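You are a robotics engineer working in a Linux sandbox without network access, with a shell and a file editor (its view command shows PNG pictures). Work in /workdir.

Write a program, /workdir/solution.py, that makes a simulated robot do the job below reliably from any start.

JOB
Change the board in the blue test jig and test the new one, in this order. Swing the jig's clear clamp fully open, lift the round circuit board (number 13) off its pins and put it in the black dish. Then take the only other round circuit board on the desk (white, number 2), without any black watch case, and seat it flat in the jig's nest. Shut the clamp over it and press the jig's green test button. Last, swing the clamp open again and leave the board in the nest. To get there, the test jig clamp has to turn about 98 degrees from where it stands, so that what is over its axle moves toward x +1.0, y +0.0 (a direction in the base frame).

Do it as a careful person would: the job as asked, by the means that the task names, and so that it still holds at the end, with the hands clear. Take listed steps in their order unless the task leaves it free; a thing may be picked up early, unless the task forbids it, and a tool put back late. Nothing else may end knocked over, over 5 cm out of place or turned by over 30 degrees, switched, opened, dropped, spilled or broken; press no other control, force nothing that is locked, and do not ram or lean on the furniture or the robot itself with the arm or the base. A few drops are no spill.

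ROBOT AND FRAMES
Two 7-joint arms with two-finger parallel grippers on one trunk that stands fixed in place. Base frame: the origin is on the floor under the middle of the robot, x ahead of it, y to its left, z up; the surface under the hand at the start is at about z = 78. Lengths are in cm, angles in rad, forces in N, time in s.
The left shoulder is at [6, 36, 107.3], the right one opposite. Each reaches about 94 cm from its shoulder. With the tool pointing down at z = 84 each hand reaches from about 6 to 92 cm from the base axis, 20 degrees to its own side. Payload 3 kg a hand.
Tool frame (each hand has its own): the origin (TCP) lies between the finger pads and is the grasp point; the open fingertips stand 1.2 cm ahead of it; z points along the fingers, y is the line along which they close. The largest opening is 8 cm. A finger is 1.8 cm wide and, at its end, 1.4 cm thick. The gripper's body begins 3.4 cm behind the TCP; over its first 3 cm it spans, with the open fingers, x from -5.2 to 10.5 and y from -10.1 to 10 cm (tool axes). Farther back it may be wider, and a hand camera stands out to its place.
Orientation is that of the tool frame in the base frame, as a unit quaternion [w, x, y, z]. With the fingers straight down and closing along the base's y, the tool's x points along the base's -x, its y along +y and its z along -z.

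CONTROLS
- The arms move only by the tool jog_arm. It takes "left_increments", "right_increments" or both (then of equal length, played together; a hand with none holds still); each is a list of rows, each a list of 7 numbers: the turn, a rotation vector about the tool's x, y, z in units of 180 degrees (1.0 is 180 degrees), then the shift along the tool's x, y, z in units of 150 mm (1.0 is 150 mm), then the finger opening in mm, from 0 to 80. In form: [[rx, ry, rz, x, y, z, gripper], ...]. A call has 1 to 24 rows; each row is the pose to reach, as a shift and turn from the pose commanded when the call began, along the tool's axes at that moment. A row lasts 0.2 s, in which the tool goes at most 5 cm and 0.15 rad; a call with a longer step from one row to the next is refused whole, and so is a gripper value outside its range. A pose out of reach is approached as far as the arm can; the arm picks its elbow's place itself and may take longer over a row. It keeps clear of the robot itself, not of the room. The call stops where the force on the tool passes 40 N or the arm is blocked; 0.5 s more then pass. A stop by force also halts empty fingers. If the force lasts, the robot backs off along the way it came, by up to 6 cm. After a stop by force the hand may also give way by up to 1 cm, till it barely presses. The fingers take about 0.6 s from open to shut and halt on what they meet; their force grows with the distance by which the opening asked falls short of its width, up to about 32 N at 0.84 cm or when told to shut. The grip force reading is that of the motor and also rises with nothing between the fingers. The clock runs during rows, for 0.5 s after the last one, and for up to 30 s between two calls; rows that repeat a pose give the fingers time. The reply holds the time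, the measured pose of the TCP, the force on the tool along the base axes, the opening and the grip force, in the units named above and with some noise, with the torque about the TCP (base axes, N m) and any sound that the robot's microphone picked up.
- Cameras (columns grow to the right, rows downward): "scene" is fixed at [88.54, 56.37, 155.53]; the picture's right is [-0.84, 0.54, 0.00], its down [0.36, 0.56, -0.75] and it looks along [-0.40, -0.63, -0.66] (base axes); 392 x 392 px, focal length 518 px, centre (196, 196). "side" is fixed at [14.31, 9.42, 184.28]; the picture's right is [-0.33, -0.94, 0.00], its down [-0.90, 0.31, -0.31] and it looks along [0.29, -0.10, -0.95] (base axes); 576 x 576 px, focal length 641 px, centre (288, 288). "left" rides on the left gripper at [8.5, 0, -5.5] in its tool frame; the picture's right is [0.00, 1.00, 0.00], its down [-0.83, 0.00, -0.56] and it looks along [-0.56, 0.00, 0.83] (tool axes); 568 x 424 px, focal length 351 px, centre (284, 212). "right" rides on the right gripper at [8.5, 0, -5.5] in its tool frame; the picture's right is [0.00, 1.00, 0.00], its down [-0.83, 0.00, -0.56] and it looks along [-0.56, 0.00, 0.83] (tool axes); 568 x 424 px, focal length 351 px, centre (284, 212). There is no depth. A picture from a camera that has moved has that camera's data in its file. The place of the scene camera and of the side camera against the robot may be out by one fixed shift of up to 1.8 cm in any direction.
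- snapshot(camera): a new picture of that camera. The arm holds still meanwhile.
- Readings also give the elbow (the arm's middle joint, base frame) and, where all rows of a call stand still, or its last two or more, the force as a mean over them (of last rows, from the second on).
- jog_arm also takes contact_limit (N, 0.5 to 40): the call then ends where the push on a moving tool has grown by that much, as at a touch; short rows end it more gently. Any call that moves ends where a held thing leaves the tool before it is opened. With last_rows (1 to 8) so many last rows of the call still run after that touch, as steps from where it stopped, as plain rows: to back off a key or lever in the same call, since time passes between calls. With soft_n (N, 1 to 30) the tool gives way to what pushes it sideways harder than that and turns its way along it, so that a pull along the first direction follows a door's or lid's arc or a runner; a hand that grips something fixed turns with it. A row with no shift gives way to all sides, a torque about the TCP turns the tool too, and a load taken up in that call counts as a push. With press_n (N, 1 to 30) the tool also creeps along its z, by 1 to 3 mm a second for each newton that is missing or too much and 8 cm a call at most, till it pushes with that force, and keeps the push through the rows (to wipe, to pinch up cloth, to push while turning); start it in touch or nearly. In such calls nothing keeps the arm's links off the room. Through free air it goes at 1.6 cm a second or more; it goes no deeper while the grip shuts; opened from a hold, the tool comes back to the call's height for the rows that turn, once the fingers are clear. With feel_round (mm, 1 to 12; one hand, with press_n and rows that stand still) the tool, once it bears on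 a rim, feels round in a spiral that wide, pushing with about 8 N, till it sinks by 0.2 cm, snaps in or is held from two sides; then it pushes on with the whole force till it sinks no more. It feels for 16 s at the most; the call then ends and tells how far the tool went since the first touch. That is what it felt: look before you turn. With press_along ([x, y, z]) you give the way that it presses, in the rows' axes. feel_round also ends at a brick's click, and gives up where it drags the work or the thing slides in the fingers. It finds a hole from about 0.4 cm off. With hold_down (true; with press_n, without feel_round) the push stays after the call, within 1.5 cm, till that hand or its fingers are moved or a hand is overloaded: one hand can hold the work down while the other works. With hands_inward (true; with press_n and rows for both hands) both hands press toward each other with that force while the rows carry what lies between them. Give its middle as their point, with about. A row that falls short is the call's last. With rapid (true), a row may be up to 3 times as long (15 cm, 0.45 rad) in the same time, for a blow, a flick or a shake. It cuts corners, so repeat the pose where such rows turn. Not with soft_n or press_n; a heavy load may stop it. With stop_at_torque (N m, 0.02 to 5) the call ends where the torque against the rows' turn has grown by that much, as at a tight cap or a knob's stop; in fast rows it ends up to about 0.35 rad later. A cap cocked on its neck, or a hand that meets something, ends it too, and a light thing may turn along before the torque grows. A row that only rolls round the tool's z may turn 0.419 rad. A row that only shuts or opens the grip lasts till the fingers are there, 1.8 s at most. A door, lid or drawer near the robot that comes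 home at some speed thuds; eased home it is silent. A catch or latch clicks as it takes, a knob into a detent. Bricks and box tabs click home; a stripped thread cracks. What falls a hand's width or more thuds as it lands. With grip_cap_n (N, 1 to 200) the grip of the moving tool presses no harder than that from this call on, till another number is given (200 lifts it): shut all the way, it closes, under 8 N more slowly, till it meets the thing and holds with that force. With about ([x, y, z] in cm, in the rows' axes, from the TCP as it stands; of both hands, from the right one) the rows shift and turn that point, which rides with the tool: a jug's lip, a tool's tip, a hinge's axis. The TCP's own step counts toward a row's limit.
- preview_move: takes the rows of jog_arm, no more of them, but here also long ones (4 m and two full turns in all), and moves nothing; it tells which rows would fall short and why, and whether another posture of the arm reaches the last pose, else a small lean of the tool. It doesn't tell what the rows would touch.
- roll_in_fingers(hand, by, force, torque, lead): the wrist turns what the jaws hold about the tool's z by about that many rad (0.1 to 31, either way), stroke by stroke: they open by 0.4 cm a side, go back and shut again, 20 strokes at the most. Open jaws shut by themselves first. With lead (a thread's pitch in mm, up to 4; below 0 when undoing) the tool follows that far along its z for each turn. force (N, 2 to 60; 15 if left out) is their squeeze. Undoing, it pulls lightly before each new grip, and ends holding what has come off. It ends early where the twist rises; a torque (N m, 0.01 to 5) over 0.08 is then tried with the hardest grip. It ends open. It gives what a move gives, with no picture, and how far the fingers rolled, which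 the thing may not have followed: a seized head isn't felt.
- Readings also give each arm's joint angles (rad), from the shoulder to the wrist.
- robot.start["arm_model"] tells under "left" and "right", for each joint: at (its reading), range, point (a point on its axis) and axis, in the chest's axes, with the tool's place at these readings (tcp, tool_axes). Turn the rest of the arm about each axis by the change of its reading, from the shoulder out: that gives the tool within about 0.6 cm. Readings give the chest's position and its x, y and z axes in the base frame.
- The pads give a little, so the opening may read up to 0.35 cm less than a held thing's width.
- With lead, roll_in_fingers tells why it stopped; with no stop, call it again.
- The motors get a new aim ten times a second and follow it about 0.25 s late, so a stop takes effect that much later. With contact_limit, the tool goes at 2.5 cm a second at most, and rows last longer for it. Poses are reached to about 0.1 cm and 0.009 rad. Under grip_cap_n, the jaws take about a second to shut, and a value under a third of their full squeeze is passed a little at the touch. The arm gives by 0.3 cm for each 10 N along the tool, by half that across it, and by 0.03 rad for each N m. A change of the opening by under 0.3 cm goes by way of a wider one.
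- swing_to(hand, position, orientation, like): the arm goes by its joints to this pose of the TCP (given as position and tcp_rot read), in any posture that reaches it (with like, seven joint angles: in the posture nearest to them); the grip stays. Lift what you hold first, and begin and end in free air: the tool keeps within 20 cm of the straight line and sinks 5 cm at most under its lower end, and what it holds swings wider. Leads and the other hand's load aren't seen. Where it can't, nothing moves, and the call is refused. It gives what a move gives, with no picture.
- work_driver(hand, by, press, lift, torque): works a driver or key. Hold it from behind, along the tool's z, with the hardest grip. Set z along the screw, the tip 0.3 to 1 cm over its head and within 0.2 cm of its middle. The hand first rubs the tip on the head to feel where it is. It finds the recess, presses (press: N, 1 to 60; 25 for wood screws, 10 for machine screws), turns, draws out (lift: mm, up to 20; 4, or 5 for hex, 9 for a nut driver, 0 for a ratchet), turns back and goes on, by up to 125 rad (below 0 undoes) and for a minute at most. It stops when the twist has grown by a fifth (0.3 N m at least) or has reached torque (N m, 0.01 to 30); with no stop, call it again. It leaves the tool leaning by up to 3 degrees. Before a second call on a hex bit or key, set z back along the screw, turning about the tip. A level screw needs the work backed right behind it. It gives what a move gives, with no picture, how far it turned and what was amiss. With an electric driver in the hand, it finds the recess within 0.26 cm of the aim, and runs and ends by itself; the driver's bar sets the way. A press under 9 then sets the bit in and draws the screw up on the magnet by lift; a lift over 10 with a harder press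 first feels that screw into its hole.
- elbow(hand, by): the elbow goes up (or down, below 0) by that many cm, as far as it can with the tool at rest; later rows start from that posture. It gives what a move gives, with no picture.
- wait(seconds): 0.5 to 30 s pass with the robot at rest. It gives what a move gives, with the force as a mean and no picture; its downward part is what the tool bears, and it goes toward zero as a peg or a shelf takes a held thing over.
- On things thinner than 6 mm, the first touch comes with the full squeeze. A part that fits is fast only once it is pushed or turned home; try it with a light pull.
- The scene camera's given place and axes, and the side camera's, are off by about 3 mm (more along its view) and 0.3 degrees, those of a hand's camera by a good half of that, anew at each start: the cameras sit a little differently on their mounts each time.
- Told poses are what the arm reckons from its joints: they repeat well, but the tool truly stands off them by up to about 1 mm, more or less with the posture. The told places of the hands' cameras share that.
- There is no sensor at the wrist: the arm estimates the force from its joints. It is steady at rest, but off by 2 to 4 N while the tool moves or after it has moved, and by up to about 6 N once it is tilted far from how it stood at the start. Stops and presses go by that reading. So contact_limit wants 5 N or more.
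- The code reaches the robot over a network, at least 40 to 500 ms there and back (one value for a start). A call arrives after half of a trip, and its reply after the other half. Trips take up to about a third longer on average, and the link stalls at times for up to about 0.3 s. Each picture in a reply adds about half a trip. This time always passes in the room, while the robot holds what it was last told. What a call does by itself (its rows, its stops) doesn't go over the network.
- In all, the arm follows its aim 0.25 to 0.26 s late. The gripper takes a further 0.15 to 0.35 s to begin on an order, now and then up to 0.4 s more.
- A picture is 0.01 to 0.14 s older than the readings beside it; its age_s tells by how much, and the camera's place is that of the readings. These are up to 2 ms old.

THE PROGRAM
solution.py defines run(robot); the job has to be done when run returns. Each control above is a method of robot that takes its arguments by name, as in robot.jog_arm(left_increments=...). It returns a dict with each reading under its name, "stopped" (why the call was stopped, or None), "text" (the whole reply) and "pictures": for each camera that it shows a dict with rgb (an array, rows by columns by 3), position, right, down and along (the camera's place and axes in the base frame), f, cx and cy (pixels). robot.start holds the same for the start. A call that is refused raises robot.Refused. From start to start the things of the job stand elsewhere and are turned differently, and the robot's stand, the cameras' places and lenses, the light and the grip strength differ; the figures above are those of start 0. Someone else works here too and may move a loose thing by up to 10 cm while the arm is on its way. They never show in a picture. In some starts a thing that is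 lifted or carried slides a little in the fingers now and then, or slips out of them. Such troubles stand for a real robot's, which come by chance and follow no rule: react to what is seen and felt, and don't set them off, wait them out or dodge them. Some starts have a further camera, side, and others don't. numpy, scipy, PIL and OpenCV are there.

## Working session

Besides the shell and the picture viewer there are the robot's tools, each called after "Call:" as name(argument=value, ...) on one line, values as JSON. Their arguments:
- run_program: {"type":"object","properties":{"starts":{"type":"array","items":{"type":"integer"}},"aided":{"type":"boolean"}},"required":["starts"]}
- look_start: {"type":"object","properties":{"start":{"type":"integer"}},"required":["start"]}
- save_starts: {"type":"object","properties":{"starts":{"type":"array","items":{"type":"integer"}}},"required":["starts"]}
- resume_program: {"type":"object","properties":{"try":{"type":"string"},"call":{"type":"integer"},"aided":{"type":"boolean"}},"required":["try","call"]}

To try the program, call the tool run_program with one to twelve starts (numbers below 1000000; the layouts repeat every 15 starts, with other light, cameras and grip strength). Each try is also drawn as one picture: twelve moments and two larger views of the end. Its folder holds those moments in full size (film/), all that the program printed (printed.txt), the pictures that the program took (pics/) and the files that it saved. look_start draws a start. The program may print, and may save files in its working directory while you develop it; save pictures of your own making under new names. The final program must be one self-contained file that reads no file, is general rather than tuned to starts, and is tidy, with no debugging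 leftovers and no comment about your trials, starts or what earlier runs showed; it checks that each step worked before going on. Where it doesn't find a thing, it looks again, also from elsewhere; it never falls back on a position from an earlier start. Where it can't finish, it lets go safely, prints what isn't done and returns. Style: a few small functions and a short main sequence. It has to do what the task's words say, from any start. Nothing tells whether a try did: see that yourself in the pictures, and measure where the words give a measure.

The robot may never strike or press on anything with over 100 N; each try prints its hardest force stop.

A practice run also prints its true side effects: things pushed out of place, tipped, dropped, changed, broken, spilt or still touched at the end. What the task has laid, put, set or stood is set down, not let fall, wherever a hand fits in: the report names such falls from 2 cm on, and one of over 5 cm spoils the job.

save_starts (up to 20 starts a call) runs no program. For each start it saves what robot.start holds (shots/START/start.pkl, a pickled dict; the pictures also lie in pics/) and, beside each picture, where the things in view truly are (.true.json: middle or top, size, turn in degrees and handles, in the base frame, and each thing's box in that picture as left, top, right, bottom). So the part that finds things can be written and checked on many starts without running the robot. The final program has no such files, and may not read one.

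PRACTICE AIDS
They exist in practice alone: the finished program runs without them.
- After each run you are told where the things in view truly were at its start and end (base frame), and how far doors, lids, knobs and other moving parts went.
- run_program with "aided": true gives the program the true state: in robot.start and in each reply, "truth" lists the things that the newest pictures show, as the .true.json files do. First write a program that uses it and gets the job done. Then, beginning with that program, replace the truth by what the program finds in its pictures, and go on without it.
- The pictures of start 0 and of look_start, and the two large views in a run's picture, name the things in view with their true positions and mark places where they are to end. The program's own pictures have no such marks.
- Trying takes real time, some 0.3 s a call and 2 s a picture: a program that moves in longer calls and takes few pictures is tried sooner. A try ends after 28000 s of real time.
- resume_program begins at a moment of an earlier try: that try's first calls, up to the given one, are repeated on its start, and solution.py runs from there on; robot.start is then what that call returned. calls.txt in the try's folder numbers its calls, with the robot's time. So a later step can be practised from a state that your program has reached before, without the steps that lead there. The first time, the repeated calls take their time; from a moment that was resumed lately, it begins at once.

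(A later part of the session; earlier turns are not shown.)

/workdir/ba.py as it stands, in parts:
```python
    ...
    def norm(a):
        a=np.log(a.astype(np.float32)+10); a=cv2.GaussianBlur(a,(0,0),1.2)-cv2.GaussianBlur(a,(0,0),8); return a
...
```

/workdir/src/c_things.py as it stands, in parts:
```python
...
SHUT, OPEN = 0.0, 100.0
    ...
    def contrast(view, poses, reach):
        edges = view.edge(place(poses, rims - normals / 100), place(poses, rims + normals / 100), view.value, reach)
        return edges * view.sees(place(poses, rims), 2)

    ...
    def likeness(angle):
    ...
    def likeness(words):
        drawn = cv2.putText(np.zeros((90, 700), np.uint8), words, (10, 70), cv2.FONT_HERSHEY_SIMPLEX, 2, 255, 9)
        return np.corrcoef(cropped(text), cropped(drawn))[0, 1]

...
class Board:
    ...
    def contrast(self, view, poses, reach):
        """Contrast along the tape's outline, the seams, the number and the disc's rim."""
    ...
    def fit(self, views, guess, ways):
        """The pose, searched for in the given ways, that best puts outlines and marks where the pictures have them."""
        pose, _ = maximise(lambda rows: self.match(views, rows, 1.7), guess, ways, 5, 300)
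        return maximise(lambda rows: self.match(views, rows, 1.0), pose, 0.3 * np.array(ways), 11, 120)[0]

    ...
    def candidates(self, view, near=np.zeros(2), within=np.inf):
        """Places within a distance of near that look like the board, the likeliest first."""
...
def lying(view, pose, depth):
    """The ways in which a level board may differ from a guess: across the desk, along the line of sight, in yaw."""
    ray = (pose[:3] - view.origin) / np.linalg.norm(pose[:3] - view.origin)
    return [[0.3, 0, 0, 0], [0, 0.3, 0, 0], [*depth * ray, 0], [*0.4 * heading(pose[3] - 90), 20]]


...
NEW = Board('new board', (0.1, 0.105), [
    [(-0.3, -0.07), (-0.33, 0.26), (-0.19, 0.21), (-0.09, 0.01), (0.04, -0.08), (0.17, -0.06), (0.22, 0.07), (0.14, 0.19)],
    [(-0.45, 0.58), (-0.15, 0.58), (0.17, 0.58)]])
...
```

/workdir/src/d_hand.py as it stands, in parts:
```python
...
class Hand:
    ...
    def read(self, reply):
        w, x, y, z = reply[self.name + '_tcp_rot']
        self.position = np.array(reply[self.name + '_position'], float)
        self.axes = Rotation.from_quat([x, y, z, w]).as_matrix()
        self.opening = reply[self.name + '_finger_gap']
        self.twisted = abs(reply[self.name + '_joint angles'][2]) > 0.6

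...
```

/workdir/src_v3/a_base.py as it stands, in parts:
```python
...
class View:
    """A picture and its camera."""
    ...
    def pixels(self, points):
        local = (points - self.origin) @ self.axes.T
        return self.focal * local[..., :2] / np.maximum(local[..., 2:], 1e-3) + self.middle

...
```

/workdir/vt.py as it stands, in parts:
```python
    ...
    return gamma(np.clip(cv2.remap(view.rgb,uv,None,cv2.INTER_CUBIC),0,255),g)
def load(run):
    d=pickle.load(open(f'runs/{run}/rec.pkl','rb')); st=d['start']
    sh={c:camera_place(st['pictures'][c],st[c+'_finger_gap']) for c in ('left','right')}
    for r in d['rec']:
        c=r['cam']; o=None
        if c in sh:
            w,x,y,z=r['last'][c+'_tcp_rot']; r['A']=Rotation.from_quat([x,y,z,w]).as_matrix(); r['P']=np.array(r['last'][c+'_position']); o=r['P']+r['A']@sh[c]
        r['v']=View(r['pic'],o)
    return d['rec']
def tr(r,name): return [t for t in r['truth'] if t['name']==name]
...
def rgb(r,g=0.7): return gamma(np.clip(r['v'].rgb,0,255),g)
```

Call:
run_program(starts=[10,12,13], aided=true)

```text
start 10: the program ran to its end; ended at 343 s after 174 calls; force stops 0; side effects: none; picture: runs/027_start10/film.png
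truly, at the start (base frame, cm): test jig clamp middle [66.7, 16.5, 83.7], turned to 0.0 degrees (shut 0.0, open 100.0); circuit board middle [66.7, 16.5, 82.5], turned -90.0 degrees; parts dish middle [35.0, 28.1, 79.2], turned 123.0 degrees; circuit board middle [74.6, -15.7, 79.5], turned -90.0 degrees; test jig nest top [66.7, 16.5, 82.0], turned -90.0 degrees; test jig test button middle [58.4, 13.5, 82.1], slid to -0.0 (shut 0.0, open 0.2); charger power switch middle [53.7, 44.9, 81.7], slid to 0.0 (shut 0.0, open 1.2); test jig power switch middle [54.5, 12.9, 82.7], slid to 1.2 (shut 0.0, open 1.2); test jig erase button middle [58.4, 9.1, 82.1], slid to -0.0 (shut 0.0, open 0.2); charger middle [56.5, 36.5, 79.7], turned -90.0 degrees; twin-tip probe middle [68.0, 39.9, 78.6], turned -90.0 degrees; multimeter dial middle [73.1, 53.5, 82.1], turned to 0.0 degrees (shut 0.0, open 120.0); test jig flash button middle [58.4, 17.9, 82.1], slid to -0.0 (shut 0.0, open 0.2); test jig middle [61.5, 13.5, 80.9], turned -90.0 degrees; probe lead middle [73.4, 43.5, 78.7]; wristwatch middle [67.1, -15.2, 80.2], turned -90.0 degrees
truly, at the end (base frame, cm): test jig clamp middle [71.1, 16.6, 87.1], turned to 100.0 degrees (shut 0.0, open 100.0); circuit board middle [61.7, 19.9, 82.4], turned 9.0 degrees; parts dish middle [35.0, 28.1, 79.2], turned 123.0 degrees; circuit board middle [74.6, -15.7, 79.5], turned -90.0 degrees; test jig nest top [66.7, 16.5, 82.0], turned -90.0 degrees; test jig test button middle [58.4, 13.5, 82.1], slid to -0.0 (shut 0.0, open 0.2); charger power switch middle [53.7, 44.9, 81.7], slid to 0.0 (shut 0.0, open 1.2); charger middle [56.5, 36.5, 79.7], turned -90.0 degrees; top gift box lid middle [73.2, -44.5, 94.5], turned to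 -0.0 degrees (shut 0.0, open 150.0); top gift box middle [73.5, -44.6, 91.8], turned -96.0 degrees; build list middle [56.0, -25.7, 78.0], its own corners [[51.8, -14.5, 78.0], [48.9, -35.3, 78.0], [60.3, -36.9, 78.0], [63.2, -16.1, 78.0]], 100% lying open; test jig flash button middle [58.4, 17.9, 82.1], slid to -0.0 (shut 0.0, open 0.2); middle gift box lid middle [73.6, -44.1, 89.0], turned to -0.0 degrees (shut 0.0, open 150.0); test jig power switch middle [54.5, 12.9, 82.7], slid to 1.2 (shut 0.0, open 1.2); middle gift box middle [73.9, -44.1, 86.3], turned -94.0 degrees; twin-tip probe middle [68.0, 39.9, 78.6], turned -90.0 degrees
truly, parts that move: test jig clamp turns from 0 (shut) to 100 (open) degrees: 0 at the start, 0 to 100 on the way, 100 at the end; test jig test button slides from 0 (shut) to 2 (open) mm: -0 at the start, -0 to -0 on the way, -0 at the end; charger power switch slides from 0 (shut) to 12 (open) mm: 0 at the start, 0 to 0 on the way, 0 at the end; test jig power switch slides from 0 (shut) to 12 (open) mm: 12 at the start, 12 to 12 on the way, 12 at the end; test jig erase button slides from 0 (shut) to 2 (open) mm: -0 at the start, -0 to -0 on the way, -0 at the end; multimeter dial turns from 0 (shut) to 120 (open) degrees: 0 at the start, 0 to 0 on the way, 0 at the end; test jig flash button slides from 0 (shut) to 2 (open) mm: -0 at the start, -0 to -0 on the way, -0 at the end; bottom gift box lid turns from 0 (shut) to 150 (open) degrees: -0 at the start, -0 to -0 on the way, -0 at the end
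Stopped: the old board is nowhere to be seen. Not done: put the old board in the dish; seat the new board; shut the clamp; press the test button; open the clamp again

start 12: the program ran to its end; ended at 1224 s after 734 calls; force stops 0; side effects: none; picture: runs/027_start12/film.png
truly, at the start (base frame, cm): test jig clamp middle [66.7, 16.5, 83.7], turned to 0.0 degrees (shut 0.0, open 100.0); circuit board middle [66.7, 16.5, 82.5], turned -90.0 degrees; parts dish middle [31.6, -4.8, 79.2], turned -26.0 degrees; circuit board middle [74.6, -15.7, 79.5], turned -90.0 degrees; test jig nest top [66.7, 16.5, 82.0], turned -90.0 degrees; test jig test button middle [58.4, 13.5, 82.1], slid to -0.0 (shut 0.0, open 0.2); charger power switch middle [53.7, 44.9, 81.7], slid to 0.0 (shut 0.0, open 1.2); wristwatch middle [67.1, -15.2, 80.2], turned -90.0 degrees; first part of the stud strap middle [68.2, -11.7, 79.6], turned to -0.3 degrees (shut -40.0, open 40.0); charger middle [56.5, 36.5, 79.7], turned -90.0 degrees; first part of the holed strap middle [69.4, -17.8, 79.6], turned to 0.3 degrees (shut -40.0, open 40.0); second part of the stud strap middle [70.2, -10.5, 79.1], turned to -0.1 degrees (shut -40.0, open 40.0); second part of the holed strap middle [71.4, -16.8, 79.2], turned to 0.4 degrees (shut -40.0, open 40.0); last part of the holed strap middle [73.1, -12.1, 79.0], turned to -0.0 degrees (shut -40.0, open 40.0); third part of the holed strap middle [72.6, -14.7, 79.0], turned to 0.1 degrees (shut -40.0, open 40.0); third part of the stud strap middle [72.5, -10.5, 78.9], turned to 0.1 degrees (shut -40.0, open 40.0)
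truly, at the end (base frame, cm): test jig clamp middle [70.9, 16.8, 87.1], turned to 100.0 degrees (shut 0.0, open 100.0); circuit board middle [31.9, -4.8, 78.8], turned -91.0 degrees; parts dish middle [31.6, -4.8, 79.2], turned -26.0 degrees; circuit board middle [66.5, 16.8, 82.5], turned -39.0 degrees; test jig nest top [66.5, 16.8, 82.0], turned -89.0 degrees; test jig test button middle [58.3, 13.6, 82.1], slid to -0.0 (shut 0.0, open 0.2); charger middle [56.5, 36.5, 79.7], turned -90.0 degrees; top gift box lid middle [73.2, -44.5, 94.5], turned to -0.0 degrees (shut 0.0, open 150.0); top gift box middle [73.4, -44.6, 91.8], turned -96.0 degrees; build list middle [56.0, -25.7, 78.0], its own corners [[51.8, -14.5, 78.0], [48.9, -35.3, 78.0], [60.3, -36.9, 78.0], [63.2, -16.1, 78.0]], 100% lying open; test jig flash button middle [58.2, 18.0, 82.1], slid to -0.0 (shut 0.0, open 0.2); middle gift box lid middle [73.6, -44.1, 89.0], turned to -0.0 degrees (shut 0.0, open 150.0); test jig power switch middle [54.4, 12.9, 82.7], slid to 1.2 (shut 0.0, open 1.2); middle gift box middle [73.8, -44.1, 86.3], turned -94.0 degrees; twin-tip probe middle [68.0, 39.9, 78.6], turned -90.0 degrees; bottom gift box lid middle [73.1, -43.9, 83.4], turned to -0.0 degrees (shut 0.0, open 150.0)
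truly, parts that move: test jig clamp turns from 0 (shut) to 100 (open) degrees: 0 at the start, 0 to 100 on the way, 100 at the end; test jig test button slides from 0 (shut) to 2 (open) mm: -0 at the start, -0 to 2 on the way, -0 at the end; charger power switch slides from 0 (shut) to 12 (open) mm: 0 at the start, 0 to 0 on the way, 0 at the end; first part of the stud strap turns from -40 (shut) to 40 (open) degrees: -0.3 at the start, -0.3 to -0.3 on the way, -0.3 at the end; first part of the holed strap turns from -40 (shut) to 40 (open) degrees: 0.3 at the start, 0.3 to 0.4 on the way, 0.4 at the end; second part of the stud strap turns from -40 (shut) to 40 (open) degrees: -0.1 at the start, -0.1 to 0.4 on the way, 0.4 at the end; second part of the holed strap turns from -40 (shut) to 40 (open) degrees: 0.4 at the start, 0.4 to 0.4 on the way, 0.4 at the end; last part of the holed strap turns from -40 (shut) to 40 (open) degrees: -0 at the start, -0.3 to -0 on the way, -0.3 at the end

start 13: the program ran to its end; ended at 1936 s after 919 calls; force stops 0; side effects: board was dropped, not set down; picture: runs/027_start13/film.png
truly, at the start (base frame, cm): test jig clamp middle [66.7, 11.5, 83.7], turned to 0.0 degrees (shut 0.0, open 100.0); circuit board middle [66.7, 11.5, 82.5], turned -90.0 degrees; parts dish middle [36.5, -1.1, 79.2], turned -23.0 degrees; circuit board middle [74.6, -20.7, 79.5], turned -90.0 degrees; test jig nest top [66.7, 11.5, 82.0], turned -90.0 degrees; test jig test button middle [58.4, 8.5, 82.1], slid to -0.0 (shut 0.0, open 0.2); wristwatch middle [67.1, -20.2, 80.2], turned -90.0 degrees; first part of the stud strap middle [68.2, -16.7, 79.6], turned to -0.3 degrees (shut -40.0, open 40.0);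 build list middle [56.0, -30.7, 78.0], its own corners [[51.8, -19.5, 78.0], [48.9, -40.3, 78.0], [60.3, -41.9, 78.0], [63.2, -21.1, 78.0]], 100% lying open; charger power switch middle [53.7, 39.9, 81.7], slid to 0.0 (shut 0.0, open 1.2); charger middle [56.5, 31.5, 79.7], turned -90.0 degrees; first part of the holed strap middle [69.4, -22.8, 79.6], turned to 0.3 degrees (shut -40.0, open 40.0); test jig erase button middle [58.4, 4.1, 82.1], slid to -0.0 (shut 0.0, open 0.2); second part of the stud strap middle [70.2, -15.5, 79.1], turned to -0.1 degrees (shut -40.0, open 40.0); second part of the holed strap middle [71.4, -21.8, 79.2], turned to 0.4 degrees (shut -40.0, open 40.0); test jig power switch middle [54.5, 7.9, 82.7], slid to 1.2 (shut 0.0, open 1.2)
truly, at the end (base frame, cm): test jig clamp middle [71.1, 11.5, 87.1], turned to 100.0 degrees (shut 0.0, open 100.0); circuit board middle [36.1, -0.8, 78.8], turned -92.0 degrees; parts dish middle [36.5, -1.1, 79.2], turned -23.0 degrees; circuit board middle [69.9, -8.2, 78.4], turned 94.0 degrees; test jig nest top [66.7, 11.5, 82.0], turned -90.0 degrees; test jig test button middle [58.4, 8.5, 82.1], slid to -0.0 (shut 0.0, open 0.2); charger power switch middle [53.7, 39.9, 81.7], slid to 0.0 (shut 0.0, open 1.2); charger middle [56.5, 31.5, 79.7], turned -90.0 degrees; build list middle [56.0, -30.7, 78.0], its own corners [[51.8, -19.5, 78.0], [48.9, -40.3, 78.0], [60.3, -41.9, 78.0], [63.2, -21.1, 78.0]], 100% lying open; top gift box lid middle [73.2, -49.5, 94.5], turned to -0.0 degrees (shut 0.0, open 150.0); top gift box middle [73.4, -49.6, 91.8], turned -96.0 degrees; middle gift box lid middle [73.6, -49.1, 89.0], turned to -0.0 degrees (shut 0.0, open 150.0); twin-tip probe middle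 [68.0, 34.9, 78.6], turned -90.0 degrees; test jig flash button middle [58.4, 12.9, 82.1], slid to -0.0 (shut 0.0, open 0.2); middle gift box middle [73.8, -49.1, 86.3], turned -94.0 degrees; wristwatch middle [67.1, -20.2, 80.2], turned -90.0 degrees
truly, parts that move: test jig clamp turns from 0 (shut) to 100 (open) degrees: 0 at the start, 0 to 100 on the way, 100 at the end; test jig test button slides from 0 (shut) to 2 (open) mm: -0 at the start, -0 to -0 on the way, -0 at the end; first part of the stud strap turns from -40 (shut) to 40 (open) degrees: -0.3 at the start, -0.3 to -0.2 on the way, -0.2 at the end; charger power switch slides from 0 (shut) to 12 (open) mm: 0 at the start, 0 to 0 on the way, 0 at the end; first part of the holed strap turns from -40 (shut) to 40 (open) degrees: 0.3 at the start, 0.3 to 0.5 on the way, 0.5 at the end; test jig erase button slides from 0 (shut) to 2 (open) mm: -0 at the start, -0 to -0 on the way, -0 at the end; second part of the stud strap turns from -40 (shut) to 40 (open) degrees: -0.1 at the start, -0.1 to -0.1 on the way, -0.1 at the end; second part of the holed strap turns from -40 (shut) to 40 (open) degrees: 0.4 at the start, 0.4 to 0.7 on the way, 0.7 at the end
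Stopped: the new board is nowhere to be seen. Not done: seat the new board; shut the clamp; press the test button; open the clamp again
```

```bash
cd /workdir && cat > lg.sh <<'E'
#!/bin/bash
# short log
for d in "$@"; do echo "== $d"; grep -vE "find jig|refit|find dish|over nest|it sank|  guess| dish \[|clamp .* (READY|LID OPEN)|grip True True|heard" runs/$d/log.txt | sed -E 's/find (old|new) board \[[^]]*\]/find \1/; s/\(\[/[/g; s/\], /] /g; s/, / /g' | cut -c1-150 | awk '{k=substr($0,index($0,$3))} k!=p{print} {p=k}'; done
E
./lg.sh 027_start10 027_start12 027_start13
```

```text
== 027_start10
#6 t=40    left hand out of reach approached as far as the arm can: row 11 (row 11: the arm is stretched; short by 0.5 cm and 0.0 
#10 t=54 find old [66.76 16.51 82.42 90.07] [[66.7 16.5 82.5] -90.0 0) [74.6 -15.7 79.5] -90.0 0)]
#11 t=56 pick -90 21 [66.79 16.5 82.37 90.92] [-1.23 0.28] [0.37 0.26 0.18 0.45]
#11 t=72   STOP EMULATED SLIP
#13 t=82 find old None [[61.7 19.9 82.4] 9.0 180) [74.6 -15.7 79.5] -90.0 0)]
== 027_start12
#9 t=53 find old [66.68 16.56 82.34 90. ] [[66.7 16.5 82.5] -90.0 0) [74.6 -15.7 79.5] -90.0 0)]
#10 t=55 pick -90 21 [66.54 16.55 82.54 89.21] [0.43 2.03] [0.45 0.52 0.28 0.54]
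#10 t=72   STOP EMULATED SLIP
#13 t=94 find old [55.66 10.32 82.43 89.15] [[55.8 10.3 82.4] -91.0 0) [74.6 -15.7 79.5] -90.0 0)]
#14 t=96 pick -90 21 [55.6 10.31 82.52 89.77] [-1.58 -0.31] [0.48 0.25 0.48 0.82]
#14 t=110   STOP EMULATED SLIP
#17 t=132 find old [53.67 9.23 82.75 89.4 ] [[54.0 9.2 82.4] -90.0 0) [74.6 -15.7 79.5] -90.0 0)]
#18 t=134 pick -90 21 [53.89 9.22 82.44 90.65] [-0.9 -0.81] [0.45 0.15 0.47 0.89]
#18 t=140   STOP stopped in row 2 (left hand): the force on the tool changed by as much as was asked; the c
#18 t=141 grip False False 3.69 [ 0.12 -0.02 0.56]
#19 t=150 pick 180 21 [54.03 9.24 82.25 89.7 ] [-2.22 -0.66] [0.4 0.78 0.22 0.62]
#19 t=156   STOP stopped in row 2 (left hand): the force on the tool changed by as much as was asked; the c
#19 t=158 grip False False 2.36 [-0.05 -0.03 0.41]
#20 t=170 pick 0 21 [54.03 9.25 82.27 90.26] [-2.89 -0.8 ] [0.3 0.48 0.21 0.52]
#20 t=176   STOP stopped in row 2 (left hand): the force on the tool changed by as much as was asked; the c
#20 t=177 grip False False 2.36 [ 0.  -0.  0.34]
#21 t=186 pick 90 21 [53.93 9.23 82.38 89.33] [ 0.26 -0.98] [0.56 0.02 0.5 0.4 ]
#21 t=192   STOP stopped in row 2 (left hand): the force on the tool changed by as much as was asked; the c
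#21 t=194 grip False False 3.75 [0.05 0.05 0.78]
#21 t=201    left hand out of reach approached as far as the arm can: row 16 (row 16: joint 2 7 at its end (1 is at the shoulder); 
#24 t=220 find old [53.9  9.26 82.49 88.82] [[54.1 9.2 82.4] -91.0 0) [74.6 -15.7 79.5] -90.0 0)]
#25 t=223 pick -90 21 [54.01 9.24 82.31 86.94] [ 0.83 -2.09] [0.51 0.18 0.42 0.82]
#25 t=228   STOP stopped in row 3 (left hand): the force on the tool changed by as much as was asked; the c
#25 t=229 grip False False 3.69 [0.04 0.  0.85]
#26 t=238 pick 180 21 [54.06 9.28 82.3 88.76] [-3.26 -0.59] [0.38 0.82 0.23 0.6 ]
#26 t=244   STOP stopped in row 2 (left hand): the force on the tool changed by as much as was asked; the c
#26 t=245 grip False False 2.39 [0.03 0.04 0.37]
#27 t=258 pick 0 21 [54.04 9.27 82.3 89.91] [-1.54 0.19] [0.29 0.58 0.19 0.74]
#27 t=264   STOP stopped in row 2 (left hand): the force on the tool changed by as much as was asked; the c
#27 t=273   STOP EMULATED SLIP
#30 t=299 find old [52.33 8.25 82.41 81.34] [[52.5 8.2 82.4] -99.0 0) [74.6 -15.7 79.5] -90.0 0)]
#31 t=301 pick -90 21 [52.27 8.24 82.51 81.55] [-1.11 0.03] [0.48 0.23 0.48 0.71]
#35 t=344 find old [31.76 -4.72 78.91 89.79] [[31.9 -4.8 78.8] -91.0 0) [74.6 -15.7 79.5] -90.0 0)]
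#39 t=366 find new None [[31.9 -4.8 78.8] -91.0 0) [74.6 -15.7 79.5] -90.0 0)]
#41 t=380 find new [ 74.65 -15.67 79.42 130.15] [[31.9 -4.8 78.8] -91.0 0) [74.6 -15.7 79.5] -90.0 0)]
#42 t=382 pick 180 21 [ 74.58 -15.58 79.56 130.52] [0.47 0.34] [0.48 0.42 0.46 0.58]
#42 t=399   STOP EMULATED SLIP
#44 t=412 find new [ 79.4  -11.33  78.48 -118.61] [[31.9 -4.8 78.8] -91.0 0) [79.4 -11.3 78.5] 20.0 1)]
#45 t=415 pick 180 21 [ 79.43 -11.3  78.42 -118.59] [ 3.28 -0.77] [0.47 0.46 0.47 0.54]
#45 t=416   STOP stopped in row 2 (right hand): the force on the tool changed by as much as was asked; the 
#45 t=418 grip False False 2.33 [-0.17 -0.22 3.17]
#46 t=427 pick 90 21 [ 79.42 -11.31  78.4 -118.6 ] [1.17 2.01] [0.48 0.1 0.38 0.57]
#46 t=429   STOP stopped in row 4 (right hand): the force on the tool changed by as much as was asked; the 
#46 t=431 grip False False 3.72 [-0.06 -0.13 2.62]
#48 t=442 find new [ 79.34 -11.31  78.38 -117.29] [[31.9 -4.8 78.8] -91.0 0) [79.4 -11.3 78.5] 21.0 1)]
#49 t=444 pick 180 21 [ 79.32 -11.37  78.5 -118.35] [ 1.24 -0.43] [0.46 0.38 0.45 0.59]
#49 t=446   STOP stopped in row 3 (right hand): the force on the tool changed by as much as was asked; the 
#49 t=448 grip False False 2.33 [-0.06 -0.14 3.04]
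#50 t=457 pick 90 21 [ 79.35 -11.3  78.42 -118.82] [2.26 0.8 ] [0.52 0.01 0.37 0.55]
#50 t=459   STOP stopped in row 4 (right hand): the force on the tool changed by as much as was asked; the 
#50 t=461 grip False False 3.72 [-0.08 -0.06 2.58]
#52 t=472 find new [ 79.33 -11.28  78.38 -116.97] [[31.9 -4.8 78.8] -91.0 0) [79.3 -11.3 78.5] 21.0 1)]
#53 t=475 pick 180 21 [ 79.31 -11.28  78.41 -116.63] [ 4.77 -2.18] [0.43 0.34 0.5 0.59]
#53 t=477   STOP stopped in row 3 (right hand): the force on the tool changed by as much as was asked; the 
#53 t=478 grip False False 2.36 [-0.06 -0.14 3.14]
#54 t=487 pick 90 21 [ 79.33 -11.31  78.43 -116.79] [1.61 1.7 ] [0.5 0.07 0.3 0.58]
#54 t=489   STOP stopped in row 5 (right hand): the force on the tool changed by as much as was asked; the 
#54 t=491 grip False False 3.78 [ 0.14 -0.08 2.47]
#56 t=503 find new [ 79.33 -11.32  78.39 -116.56] [[31.9 -4.8 78.8] -91.0 0) [79.3 -11.3 78.5] 21.0 1)]
#57 t=505 pick 180 21 [ 79.31 -11.3  78.42 -116.89] [ 4.43 -1.75] [0.43 0.38 0.47 0.6 ]
#57 t=507   STOP stopped in row 4 (right hand): the force on the tool changed by as much as was asked; the 
#57 t=508 grip False False 2.36 [-0.17 -0.13 3.09]
#58 t=518 pick 90 21 [ 79.32 -11.34  78.42 -117.11] [0.61 1.87] [0.49 0.09 0.36 0.61]
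#58 t=520   STOP stopped in row 5 (right hand): the force on the tool changed by as much as was asked; the 
#58 t=521 grip False False 3.75 [ 0.14 -0.03 2.54]
#60 t=533 find new [ 79.34 -11.29  78.37 -116.99] [[31.9 -4.8 78.8] -91.0 0) [79.3 -11.3 78.5] 21.0 1)]
#61 t=535 pick 180 21 [ 79.38 -11.22  78.26 -117. ] [ 4.61 -0.69] [0.45 0.41 0.51 0.54]
#61 t=537   STOP stopped in row 3 (right hand): the force on the tool changed by as much as was asked; the 
#61 t=539 grip False False 2.36 [-0.06 -0.18 3.34]
#62 t=548 pick 90 21 [ 79.36 -11.32  78.41 -117.44] [1.54 1.95] [0.49 0.05 0.33 0.56]
#62 t=550   STOP stopped in row 4 (right hand): the force on the tool changed by as much as was asked; the 
#62 t=551 grip False False 3.75 [-0.05 -0.1  2.52]
#64 t=563 find new [ 79.3  -11.28  78.37 -117.06] [[31.9 -4.8 78.8] -91.0 0) [79.3 -11.3 78.5] 21.0 1)]
#65 t=566 pick 180 21 [ 79.28 -11.34  78.46 -117.37] [ 2.05 -1.72] [0.46 0.43 0.45 0.54]
#65 t=567   STOP stopped in row 3 (right hand): the force on the tool changed by as much as was asked; the 
#65 t=569 grip False False 2.29 [-0.1 -0.1  3.08]
#66 t=578 pick 90 21 [ 79.31 -11.3  78.4 -117.67] [1.73 1.7 ] [0.52 0.17 0.3 0.58]
#66 t=580   STOP stopped in row 5 (right hand): the force on the tool changed by as much as was asked; the 
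#66 t=582 grip False False 3.72 [ 0.08 -0.03 2.54]
#68 t=594 find new [ 79.33 -11.3  78.37 -116.23] [[31.9 -4.8 78.8] -91.0 0) [79.3 -11.3 78.5] 21.0 1)]
#69 t=596 pick 180 21 [ 79.24 -11.42  78.6 -116.92] [ 0.67 -0.42] [0.44 0.37 0.49 0.57]
#69 t=598   STOP stopped in row 3 (right hand): the force on the tool changed by as much as was asked; the 
#69 t=599 grip False False 2.42 [-0.04 -0.01 2.96]
#70 t=608 pick 90 21 [ 79.34 -11.31  78.36 -116.64] [0.95 2.38] [0.47 0.16 0.33 0.59]
#70 t=611   STOP stopped in row 4 (right hand): the force on the tool changed by as much as was asked; the 
#70 t=612 grip False False 3.72 [-0.12 -0.08 2.69]
#72 t=633 find new [ 79.21 -11.27  78.43 -115.26] [[31.9 -4.8 78.8] -91.0 0) [79.3 -11.2 78.5] 23.0 1)]
#73 t=636 pick 180 21 [ 79.25 -11.23  78.37 -115.71] [ 3.99 -1.2 ] [0.45 0.43 0.44 0.57]
#73 t=638   STOP stopped in row 3 (right hand): the force on the tool changed by as much as was asked; the 
#73 t=639 grip False False 2.29 [-0.17 -0.12 3.16]
#74 t=648 pick 90 21 [ 79.21 -11.28  78.39 -115.07] [1.63 1.87] [0.42 0.03 0.43 0.55]
#74 t=650   STOP stopped in row 4 (right hand): the force on the tool changed by as much as was asked; the 
#74 t=652 grip False False 3.69 [-0.  -0.11 2.59]
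#76 t=664 find new [ 79.09 -11.22  78.32 -114.26] [[31.9 -4.8 78.8] -91.0 0) [79.1 -11.2 78.5] 24.0 1)]
#77 t=671 pick 90 21 [ 79.07 -11.27  78.41 -114.29] [0.92 0.99] [0.47 0.11 0.19 0.59]
#77 t=673   STOP stopped in row 5 (right hand): the force on the tool changed by as much as was asked; the 
#77 t=675 grip False False 3.69 [ 0.08 -0.03 2.48]
#78 t=685 pick 180 21 [ 79.08 -11.29  78.46 -114.39] [ 3.34 -1.7 ] [0.49 0.37 0.41 0.61]
#78 t=686   STOP stopped in row 4 (right hand): the force on the tool changed by as much as was asked; the 
#78 t=688 grip False False 2.42 [-0.19 -0.11 3.09]
#80 t=704 find new [ 79.06 -11.23  78.4 -114.77] [[31.9 -4.8 78.8] -91.0 0) [79.1 -11.2 78.5] 24.0 1)]
#81 t=711 pick 90 21 [ 79.07 -11.25  78.44 -114.76] [2.19 1.45] [0.48 0.07 0.29 0.57]
#81 t=713   STOP stopped in row 5 (right hand): the force on the tool changed by as much as was asked; the 
#81 t=715 grip False False 3.69 [-0.02 0.04 2.34]
#82 t=724 pick 180 21 [ 79.06 -11.27  78.47 -114.73] [ 3.91 -2.38] [0.47 0.43 0.43 0.61]
#82 t=726   STOP stopped in row 4 (right hand): the force on the tool changed by as much as was asked; the 
#82 t=728 grip False False 2.29 [-0.22 -0.1  3.01]
#84 t=740 find new [ 79.12 -11.25  78.4 -113.72] [[31.9 -4.8 78.8] -91.0 0) [79.1 -11.2 78.5] 24.0 1)]
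#85 t=742 pick 90 21 [ 79.05 -11.22  78.49 -114.68] [-0.4  1.48] [0.5 0.02 0.36 0.58]
#85 t=760   STOP EMULATED SLIP
#87 t=778 find new None [[31.9 -4.8 78.8] -91.0 0) [75.3 -3.2 78.5] 31.0 0)]
#95 t=827 find new [ 75.21  -3.09  78.46 -107.09] [[31.9 -4.8 78.8] -91.0 0) [75.3 -3.2 78.5] 31.0 0)]
#96 t=829 pick 90 21 [ 75.27  -3.12  78.41 -107.06] [0.18 2.23] [0.5 0.28 0.41 0.45]
#96 t=846   STOP EMULATED SLIP
#98 t=860 find new None [[31.9 -4.8 78.8] -91.0 0) [72.7 2.3 78.4] 36.0 0)]
#108 t=930    left hand out of reach approached as far as the arm can: row 7 (row 7: the arm is stretched; short by 1.3 cm and 0.0 ra
#110 t=936 find new None [[31.9 -4.8 78.8] -91.0 0) [72.7 2.3 78.4] 36.0 0)]
#125 t=1047 find new [ 72.66  2.23  78.53 -102.91] [[31.9 -4.8 78.8] -91.0 0) [72.7 2.3 78.4] 36.0 0)]
#126 t=1049 pick 180 21 [ 72.71  2.29  78.41 -102.66] [ 1.85 -0.41] [0.53 0.49 0.46 0.45]
#128 t=1081 nest [ -0.13  -0.06  0.08 -179.1 ]
#129 t=1096 check NO BOARD [[66.6 16.5 82.6] -39.0 1)] [ -0.12  -0.05  0.1 -177.53]
#131 t=1103 find new [ 66.45 16.51 82.55 182.4 ] [[31.9 -4.8 78.8] -91.0 0) [66.6 16.5 82.6] -39.0 1)]
#132 t=1105 pick 180 21 [ 66.45 16.49 82.55 182.39] [-2.02 -0.21] [0.47 0.75 0.64 0.53]
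#134 t=1136 nest [ -0.1  -0.   0.03 -179.82]
#135 t=1141 check LID OPEN [[66.7 16.5 82.5] -40.0 0)] [ -0.   -0.   0.1 -179.42]
#138 t=1171 test READY
#139 t=1184 test TEST 2
#140 t=1191 clamp -0.50 FAIL
== 027_start13
#9 t=56 find old [66.75 11.56 82.44 90.02] [[66.7 11.5 82.5] -90.0 0) [74.6 -20.7 79.5] -90.0 0)]
#10 t=58 pick -90 21 [66.72 11.55 82.46 91.23] [-1.07 1.14] [0.4 0.23 0.2 0.48]
#10 t=74   STOP EMULATED SLIP
#13 t=97 find old [62.  9.49 82.79 90.67] [[62.2 9.4 82.4] -89.0 0) [74.6 -20.7 79.5] -90.0 0)]
#14 t=100 pick -90 21 [62.03 9.5 82.74 91.47] [-2.56 1.78] [0.06 0.03 0.02 0.18]
#17 t=121 find old [64.49 4.62 82.63 88.65] [[64.6 4.6 82.4] -89.0 0) [74.6 -20.7 79.5] -90.0 0)]
#18 t=123 pick -90 21 [64.55 4.6 82.54 90.04] [ 0.23 -1.08] [0.47 0.03 0.34 0.72]
#18 t=136   STOP stopped in row 6 (left hand): the held thing left the tool; the commanded pose is now the 
#21 t=159 find old [63.28 4.31 82.58 93.52] [[63.4 4.3 82.4] -86.0 0) [74.6 -20.7 79.5] -90.0 0)]
#22 t=162 pick -90 21 [63.36 4.3 82.43 91.72] [-0.12 -1.86] [0.47 0.  0.32 0.69]
#22 t=180   STOP EMULATED SLIP
#25 t=204 find old [47.91 1.63 78.53 81.45] [[48.0 1.6 78.4] -100.0 0) [74.6 -20.7 79.5] -90.0 0)]
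#26 t=207 pick -90 21 [47.98 1.59 78.39 81.32] [ 0.55 -2.17] [0.45 0.03 0.35 0.86]
#26 t=224   STOP EMULATED SLIP
#29 t=250 find old [45.44 1.34 78.54 77.23] [[45.5 1.3 78.4] -103.0 0) [74.6 -20.7 79.5] -90.0 0)]
#30 t=252 pick -90 21 [45.49 1.31 78.47 77.23] [ 0.63 -1.82] [0.44 0.05 0.33 0.87]
#34 t=298 find old [36.15 -0.83 78.7 87.22] [[36.1 -0.8 78.8] -92.0 0) [74.6 -20.7 79.5] -90.0 0)]
#38 t=322 find new [ 74.54 -20.57 79.74 131.2 ] [[36.1 -0.8 78.8] -92.0 0) [74.6 -20.7 79.5] -90.0 0)]
#39 t=325 pick 180 21 [ 74.64 -20.71 79.44 131.13] [0.35 0.54] [0.5 0.62 0.71 0.71]
#39 t=344   STOP EMULATED SLIP
#41 t=358 find new [ 71.21 -7.93 78.59 149.92] [[36.1 -0.8 78.8] -92.0 0) [71.3 -8.0 78.4] -71.0 0)]
#42 t=360 pick 180 21 [ 71.33 -7.99 78.39 150.2 ] [ 2.51 -1.41] [0.4 0.8 0.76 0.47]
#42 t=373   STOP stopped in row 6 (right hand): the held thing left the tool; the commanded pose is now the
#44 t=387 find new [ 72.15 -7.32 78.46 154.32] [[36.1 -0.8 78.8] -92.0 0) [72.1 -7.4 78.4] -67.0 1)]
#45 t=390 pick 180 21 [ 72.19 -7.35 78.41 154.29] [1.58 0.71] [0.42 0.82 0.75 0.45]
#45 t=403   STOP stopped in row 6 (right hand): the held thing left the tool; the commanded pose is now the
#47 t=413 find new [ 72.14  -7.34  78.43 -205.28] [[36.1 -0.8 78.8] -92.0 0) [72.1 -7.4 78.4] -67.0 1)]
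#48 t=416 pick 180 21 [ 72.15  -7.4  78.39 -205.93] [1.71 1.04] [0.36 0.63 0.64 0.43]
#48 t=434   STOP EMULATED SLIP
#50 t=454 find new [ 70.73 -3.24 78.37 158.75] [[36.1 -0.8 78.8] -92.0 0) [70.7 -3.3 78.4] -62.0 0)]
#51 t=456 pick -90 21 [ 70.73 -3.27 78.49 159.45] [ 0.98 -2.02] [0.47 0.07 0.54 0.41]
#51 t=474   STOP EMULATED SLIP
#52 t=482 find new None [[36.1 -0.8 78.8] -92.0 0) [69.9 -8.2 78.4] 94.0 180)]
#58 t=523 find new [ 80.84 37.9  77.41 134.7 ] [[36.1 -0.8 78.8] -92.0 0) [69.9 -8.2 78.4] 94.0 180)]
#61 t=544 find new None [[36.1 -0.8 78.8] -92.0 0) [69.9 -8.2 78.4] 94.0 180)]
#67 t=582 find new [ 80.95 37.9  77.45 132.96] [[36.1 -0.8 78.8] -92.0 0) [69.9 -8.2 78.4] 94.0 180)]
#70 t=601 find new None [[36.1 -0.8 78.8] -92.0 0) [69.9 -8.2 78.4] 94.0 180)]
#96 t=788 find new [ 80.88 38.01 77.55 137.4 ] [[36.1 -0.8 78.8] -92.0 0) [69.9 -8.2 78.4] 94.0 180)]
#98 t=802 find new None [[36.1 -0.8 78.8] -92.0 0) [69.9 -8.2 78.4] 94.0 180)]
#122 t=967 find new [ 81.  38.33 77.21 156.31] [[36.1 -0.8 78.8] -92.0 0) [69.9 -8.2 78.4] 94.0 180)]
#125 t=989 find new None [[36.1 -0.8 78.8] -92.0 0) [69.9 -8.2 78.4] 94.0 180)]
#150 t=1181    right hand out of reach approached as far as the arm can: row 2 (row 2: the arm is stretched; short by 1.0 cm and 0.0 r
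#151 t=1181 find new [81.61 5.57 77.82 -4.35] [[36.1 -0.8 78.8] -92.0 0) [69.9 -8.2 78.4] 94.0 180)]
#152 t=1191 find new None [[36.1 -0.8 78.8] -92.0 0) [69.9 -8.2 78.4] 94.0 180)]
#173 t=1349 find new [ 80.92 37.9  77.45 135.3 ] [[36.1 -0.8 78.8] -92.0 0) [69.9 -8.2 78.4] 94.0 180)]
#175 t=1364 find new None [[36.1 -0.8 78.8] -92.0 0) [69.9 -8.2 78.4] 94.0 180)]
#186 t=1448 find new [ 56.32 -47.62 82.63 -19.82] [[36.1 -0.8 78.8] -92.0 0) [69.9 -8.2 78.4] 94.0 180)]
#187 t=1450 pick 0 21 [ 56.06 -47.83 83.01 -12.59] [5.79 2.9 ] [0.42 0.13 0.42 0.31]
#187 t=1462 grip True False 2.29 [ 0.  -0.02 0.04]
#188 t=1466 find new None [[36.1 -0.8 78.8] -92.0 0) [69.9 -8.2 78.4] 94.0 180)]
#212 t=1639 find new [ 80.75 37.9  77.48 134.72] [[36.1 -0.8 78.8] -92.0 0) [69.9 -8.2 78.4] 94.0 180)]
#215 t=1666 find new None [[36.1 -0.8 78.8] -92.0 0) [69.9 -8.2 78.4] 94.0 180)]
#237 t=1840    right hand out of reach approached as far as the arm can: row 7 (row 7: the arm is stretched; short by 1.5 cm and 0.017
#238 t=1846    right hand out of reach approached as far as the arm can: row 1 (row 1: the arm is stretched; short by 2.9 cm and 0.035
#239 t=1846 find new None [[36.1 -0.8 78.8] -92.0 0) [69.9 -8.2 78.4] 94.0 180)]
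```

```bash
cd /workdir && cat > t1.py <<'E'
from vt import *
R=load('027_start12'); Q=load('027_start13'); S=load('027_start10')
ims=[rgb(R[i]) for i in (42,97,15)]+[rgb(Q[51]),rgb(S[11]),rgb(Q[57])]
ims=[cv2.resize(i,(500,373),interpolation=cv2.INTER_AREA) for i in ims]
im=np.vstack([np.hstack(ims[:3]),np.hstack(ims[3:])])
cv2.imwrite('o.png',np.uint8(im)[...,::-1])
E
python3 t1.py
```

```text
bash:  5274 Killed                     python3 t1.py
```

```bash
cd /workdir && python3 - <<'E'
s=open('vt.py').read()
s=s.replace("def load(run):","class Rec(dict):\n    def __missing__(s,k):\n        if k=='v': return View(s['pic'],s['o'])\n        raise KeyError(k)\ndef load(run):")
s=s.replace("    for r in d['rec']:\n","    d['rec']=[Rec(r) for r in d['rec']]\n    for r in d['rec']:\n").replace("r['v']=View(r['pic'],o)","r['o']=o")
open('vt.py','w').write(s)
E
python3 t1.py; du -sh runs; df -h . | tail -1
```

```text
2.0G	runs
/dev/vda        252G  6.1G   76G   8% /
```

View /workdir/o.png

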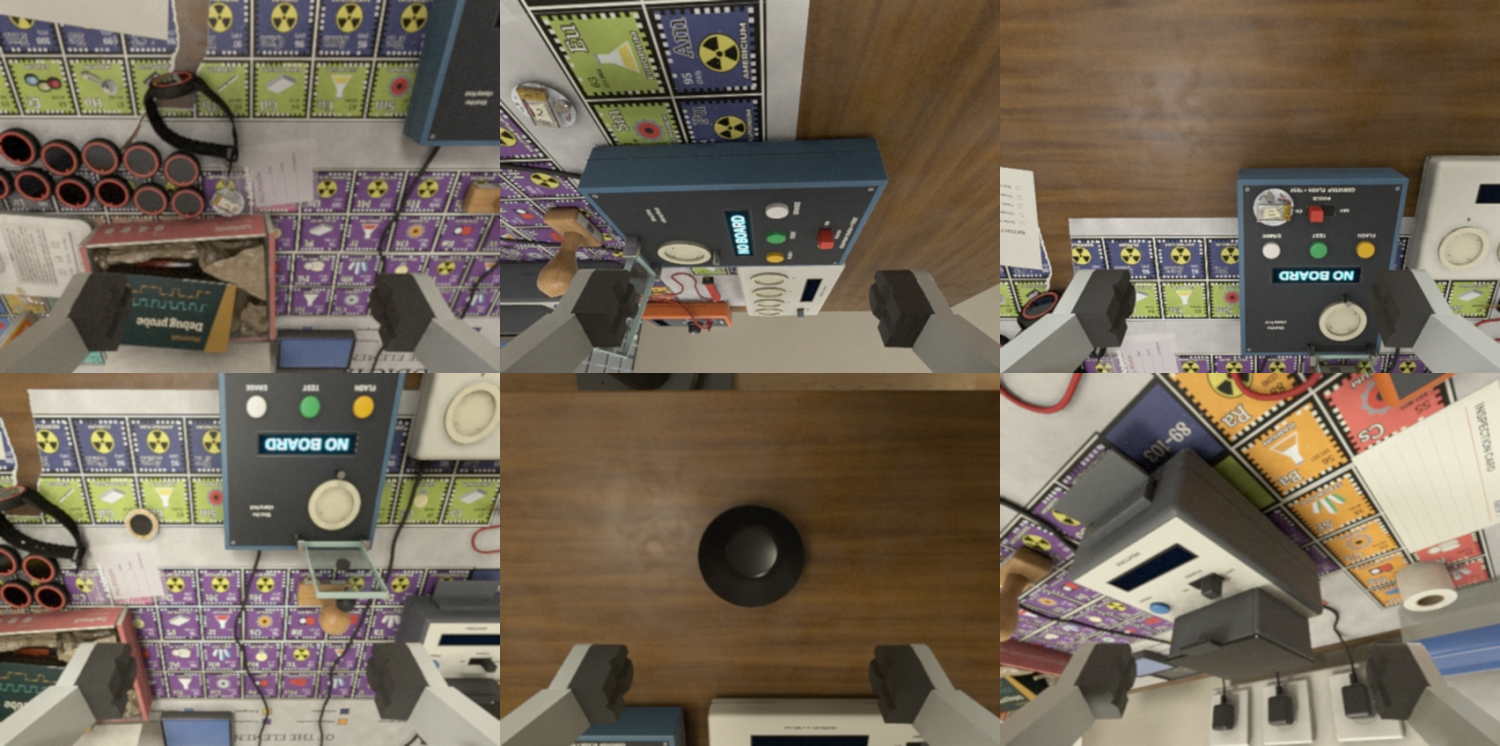

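```bash
cd /workdir && grep -E "^#(8[5-9]|9[0-9]|1[01][0-9]|12[0-5]) " runs/027_start12/log.txt | grep -E "guess" | cut -c1-150 | head; grep -B1 "find new board.*\] \[.*\] \[(" runs/027_start13/log.txt | grep guess | tail -9 | cut -c1-150; cat > t1.py <<'E'
from vt import *
R=load('027_start12')
print([ (t['name'],t['size'],t.get('foot_top_z')) for t in R[2]['truth'] if 'jig' in t['name']])
for i in (85,96):
    v=R[i]['v']; t=tr(R[i],'circuit board')[-1]; p=np.r_[t['centre'],t['yaw']+220,0,0]-[0,0,.1,0,0,0]
    f=NEW.fit([v],p,lying(v,p,0.3))
    print(i,R[i]['tag'],p,f,np.linalg.norm(v.origin-p[:3]),v.pixels(p[:3]),NEW.likeness(v,f[None]),np.array([*map(support,NEW.contrast(v,f,1.3))]))
    print(NEW.candidates(v,p,14)[:3])
E
python3 t1.py
```

```text
#87 t=778   guess [ 74.19 10.01 81.99 -33.74] [ 75.22 10.8  80.63 -57.14] [-18.87  4.36] [0.48 0.19 0.09 0.29]
#91 t=799   guess [31.55 -4.73 80.65 78.83] [31.72 -4.73 78.95 70.07] [-1.13 -6.62] [0.39 0.11 0.11 1.05]
#95 t=827   guess [ 75.09  -2.94  78.79 -107.26] [ 75.21  -3.09  78.46 -107.09] [0. 0.] [0.66 0.36 0.39 0.48]
#98 t=860   guess [59.61 0.57 77.54 -2.79] [59.79 0.56 77.47 -2.88] [-6.76 0.05] [0.2 0.28 0.39 0.34]
#102 t=885   guess [31.51 -4.77 79.94 72.4 ] [31.7 -4.7 79.01 70.74] [-1.04 -5.87] [0.38 0.1 0.08 1.05]
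#106 t=915   guess [ 72.46  0.96 82.66 -31.22] [ 72.95  1.33 82.17 -43.59] [-3.78 7.21] [0.24 0.12 0.57 0.27]
#107 t=919   guess [ 76.59  8.55 82.77 -15.57] [ 77.57  9.34 81.78 -12.44] [ 1. -0.7] [0.08 0.22 0.17 0.35]
#110 t=936   guess [ 79.88 12.47 82.77 -15.05] [79.65 11.9 83.01 1.8 ] [-20.73 -12.79] [0.13 0.1 0.13 0.46]
#114 t=969   guess [31.58 -4.72 79.98 70.56] [31.78 -4.68 78.94 70.02] [-1.6 -6.18] [0.38 0.09 0.07 1.07]
#117 t=988   guess [60.19 -1.82 80.02 90. ] [60.54 -1.94 79.86 90.35] [ 20.03 -25.33] [0.41 0.14 0.08 0.41]
#50 t=454   guess [ 70.41 -3.1  79.5 158.44] [ 70.73 -3.24 78.37 158.75] [-0.18 1.55] [0.68 0.36 0.46 0.51]
#58 t=523   guess [ 80.74 37.88 78.44 141.77] [ 80.84 37.9  77.41 134.7 ] [-16.79 18.73] [0.46 0.08 0.32 0.44]
#67 t=582   guess [ 80.77 37.83 78.39 141.32] [ 80.95 37.9  77.45 132.96] [-2.23 0.61] [0.35 0.12 0.46 0.41]
#96 t=788   guess [ 80.68 37.87 78.51 141.63] [ 80.88 38.01 77.55 137.4 ] [-10.02 -4.07] [0.35 0.16 0.44 0.35]
#122 t=967   guess [ 80.23 37.83 79.11 140.6 ] [ 81.  38.33 77.21 156.31] [-23.89 -15.5 ] [0.42 0.19 0.3 0.33]
#151 t=1181   guess [81.08 5.44 78.45 -1.79] [81.61 5.57 77.82 -4.35] [-5.34 -0.77] [0.46 0.36 0.3 0.25]
#173 t=1349   guess [ 80.73 37.87 78.42 141.72] [ 80.92 37.9  77.45 135.3 ] [-3.27 4.44] [0.35 0.16 0.41 0.45]
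#186 t=1448   guess [ 56.12 -47.27 83.5 -24.44] [ 56.32 -47.62 82.63 -19.82] [0.98 1.54] [0.47 0.07 0.51 0.41]
#212 t=1639   guess [ 80.57 37.86 78.62 140.89] [ 80.75 37.9  77.48 134.72] [-17.35 19.27] [0.46 0.08 0.31 0.45]Traceback (most recent call last):
  File "/workdir/t1.py", line 3, in <module>
    print([ (t['name'],t['size'],t.get('foot_top_z')) for t in R[2]['truth'] if 'jig' in t['name']])
                       ~^^^^^^^^
KeyError: 'size'
```

```bash
cd /workdir && sed -i "s/t\['size'\]/t.get('size')/" t1.py && python3 t1.py
```

```text
[('test jig clamp', None, None), ('test jig nest', [4.1, 4.1], None), ('test jig test button', None, None), ('test jig flash button', None, None), ('test jig erase button', None, None), ('test jig', [15.0, 20.0, 5.8], [78.0, 83.8]), ('test jig power switch', None, None)]
85 examine<find<board [ 75.3  -3.2  78.4 251.    0.    0. ] [ 75.15  -3.07  78.66 255.99   0.     0.  ] 33.63684729011507 [247.69 171.44] [1.46] [0.6  0.13 0.29 0.31]
[array([ 74.19,  10.01,  81.99, -33.74,   0.  ,   0.  ])]
96 examine<find<board [ 72.7   2.3  78.3 256.    0.    0. ] [ 72.52   2.37  78.47 258.86   0.     0.  ] 32.51287389217332 [275.97 165.33] [1.41] [0.66 0.23 0.25 0.27]
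[array([59.61,  0.57, 77.54, -2.79,  0.  ,  0.  ]), array([77.25,  8.83, 84.12, -2.27,  0.  ,  0.  ])]
```

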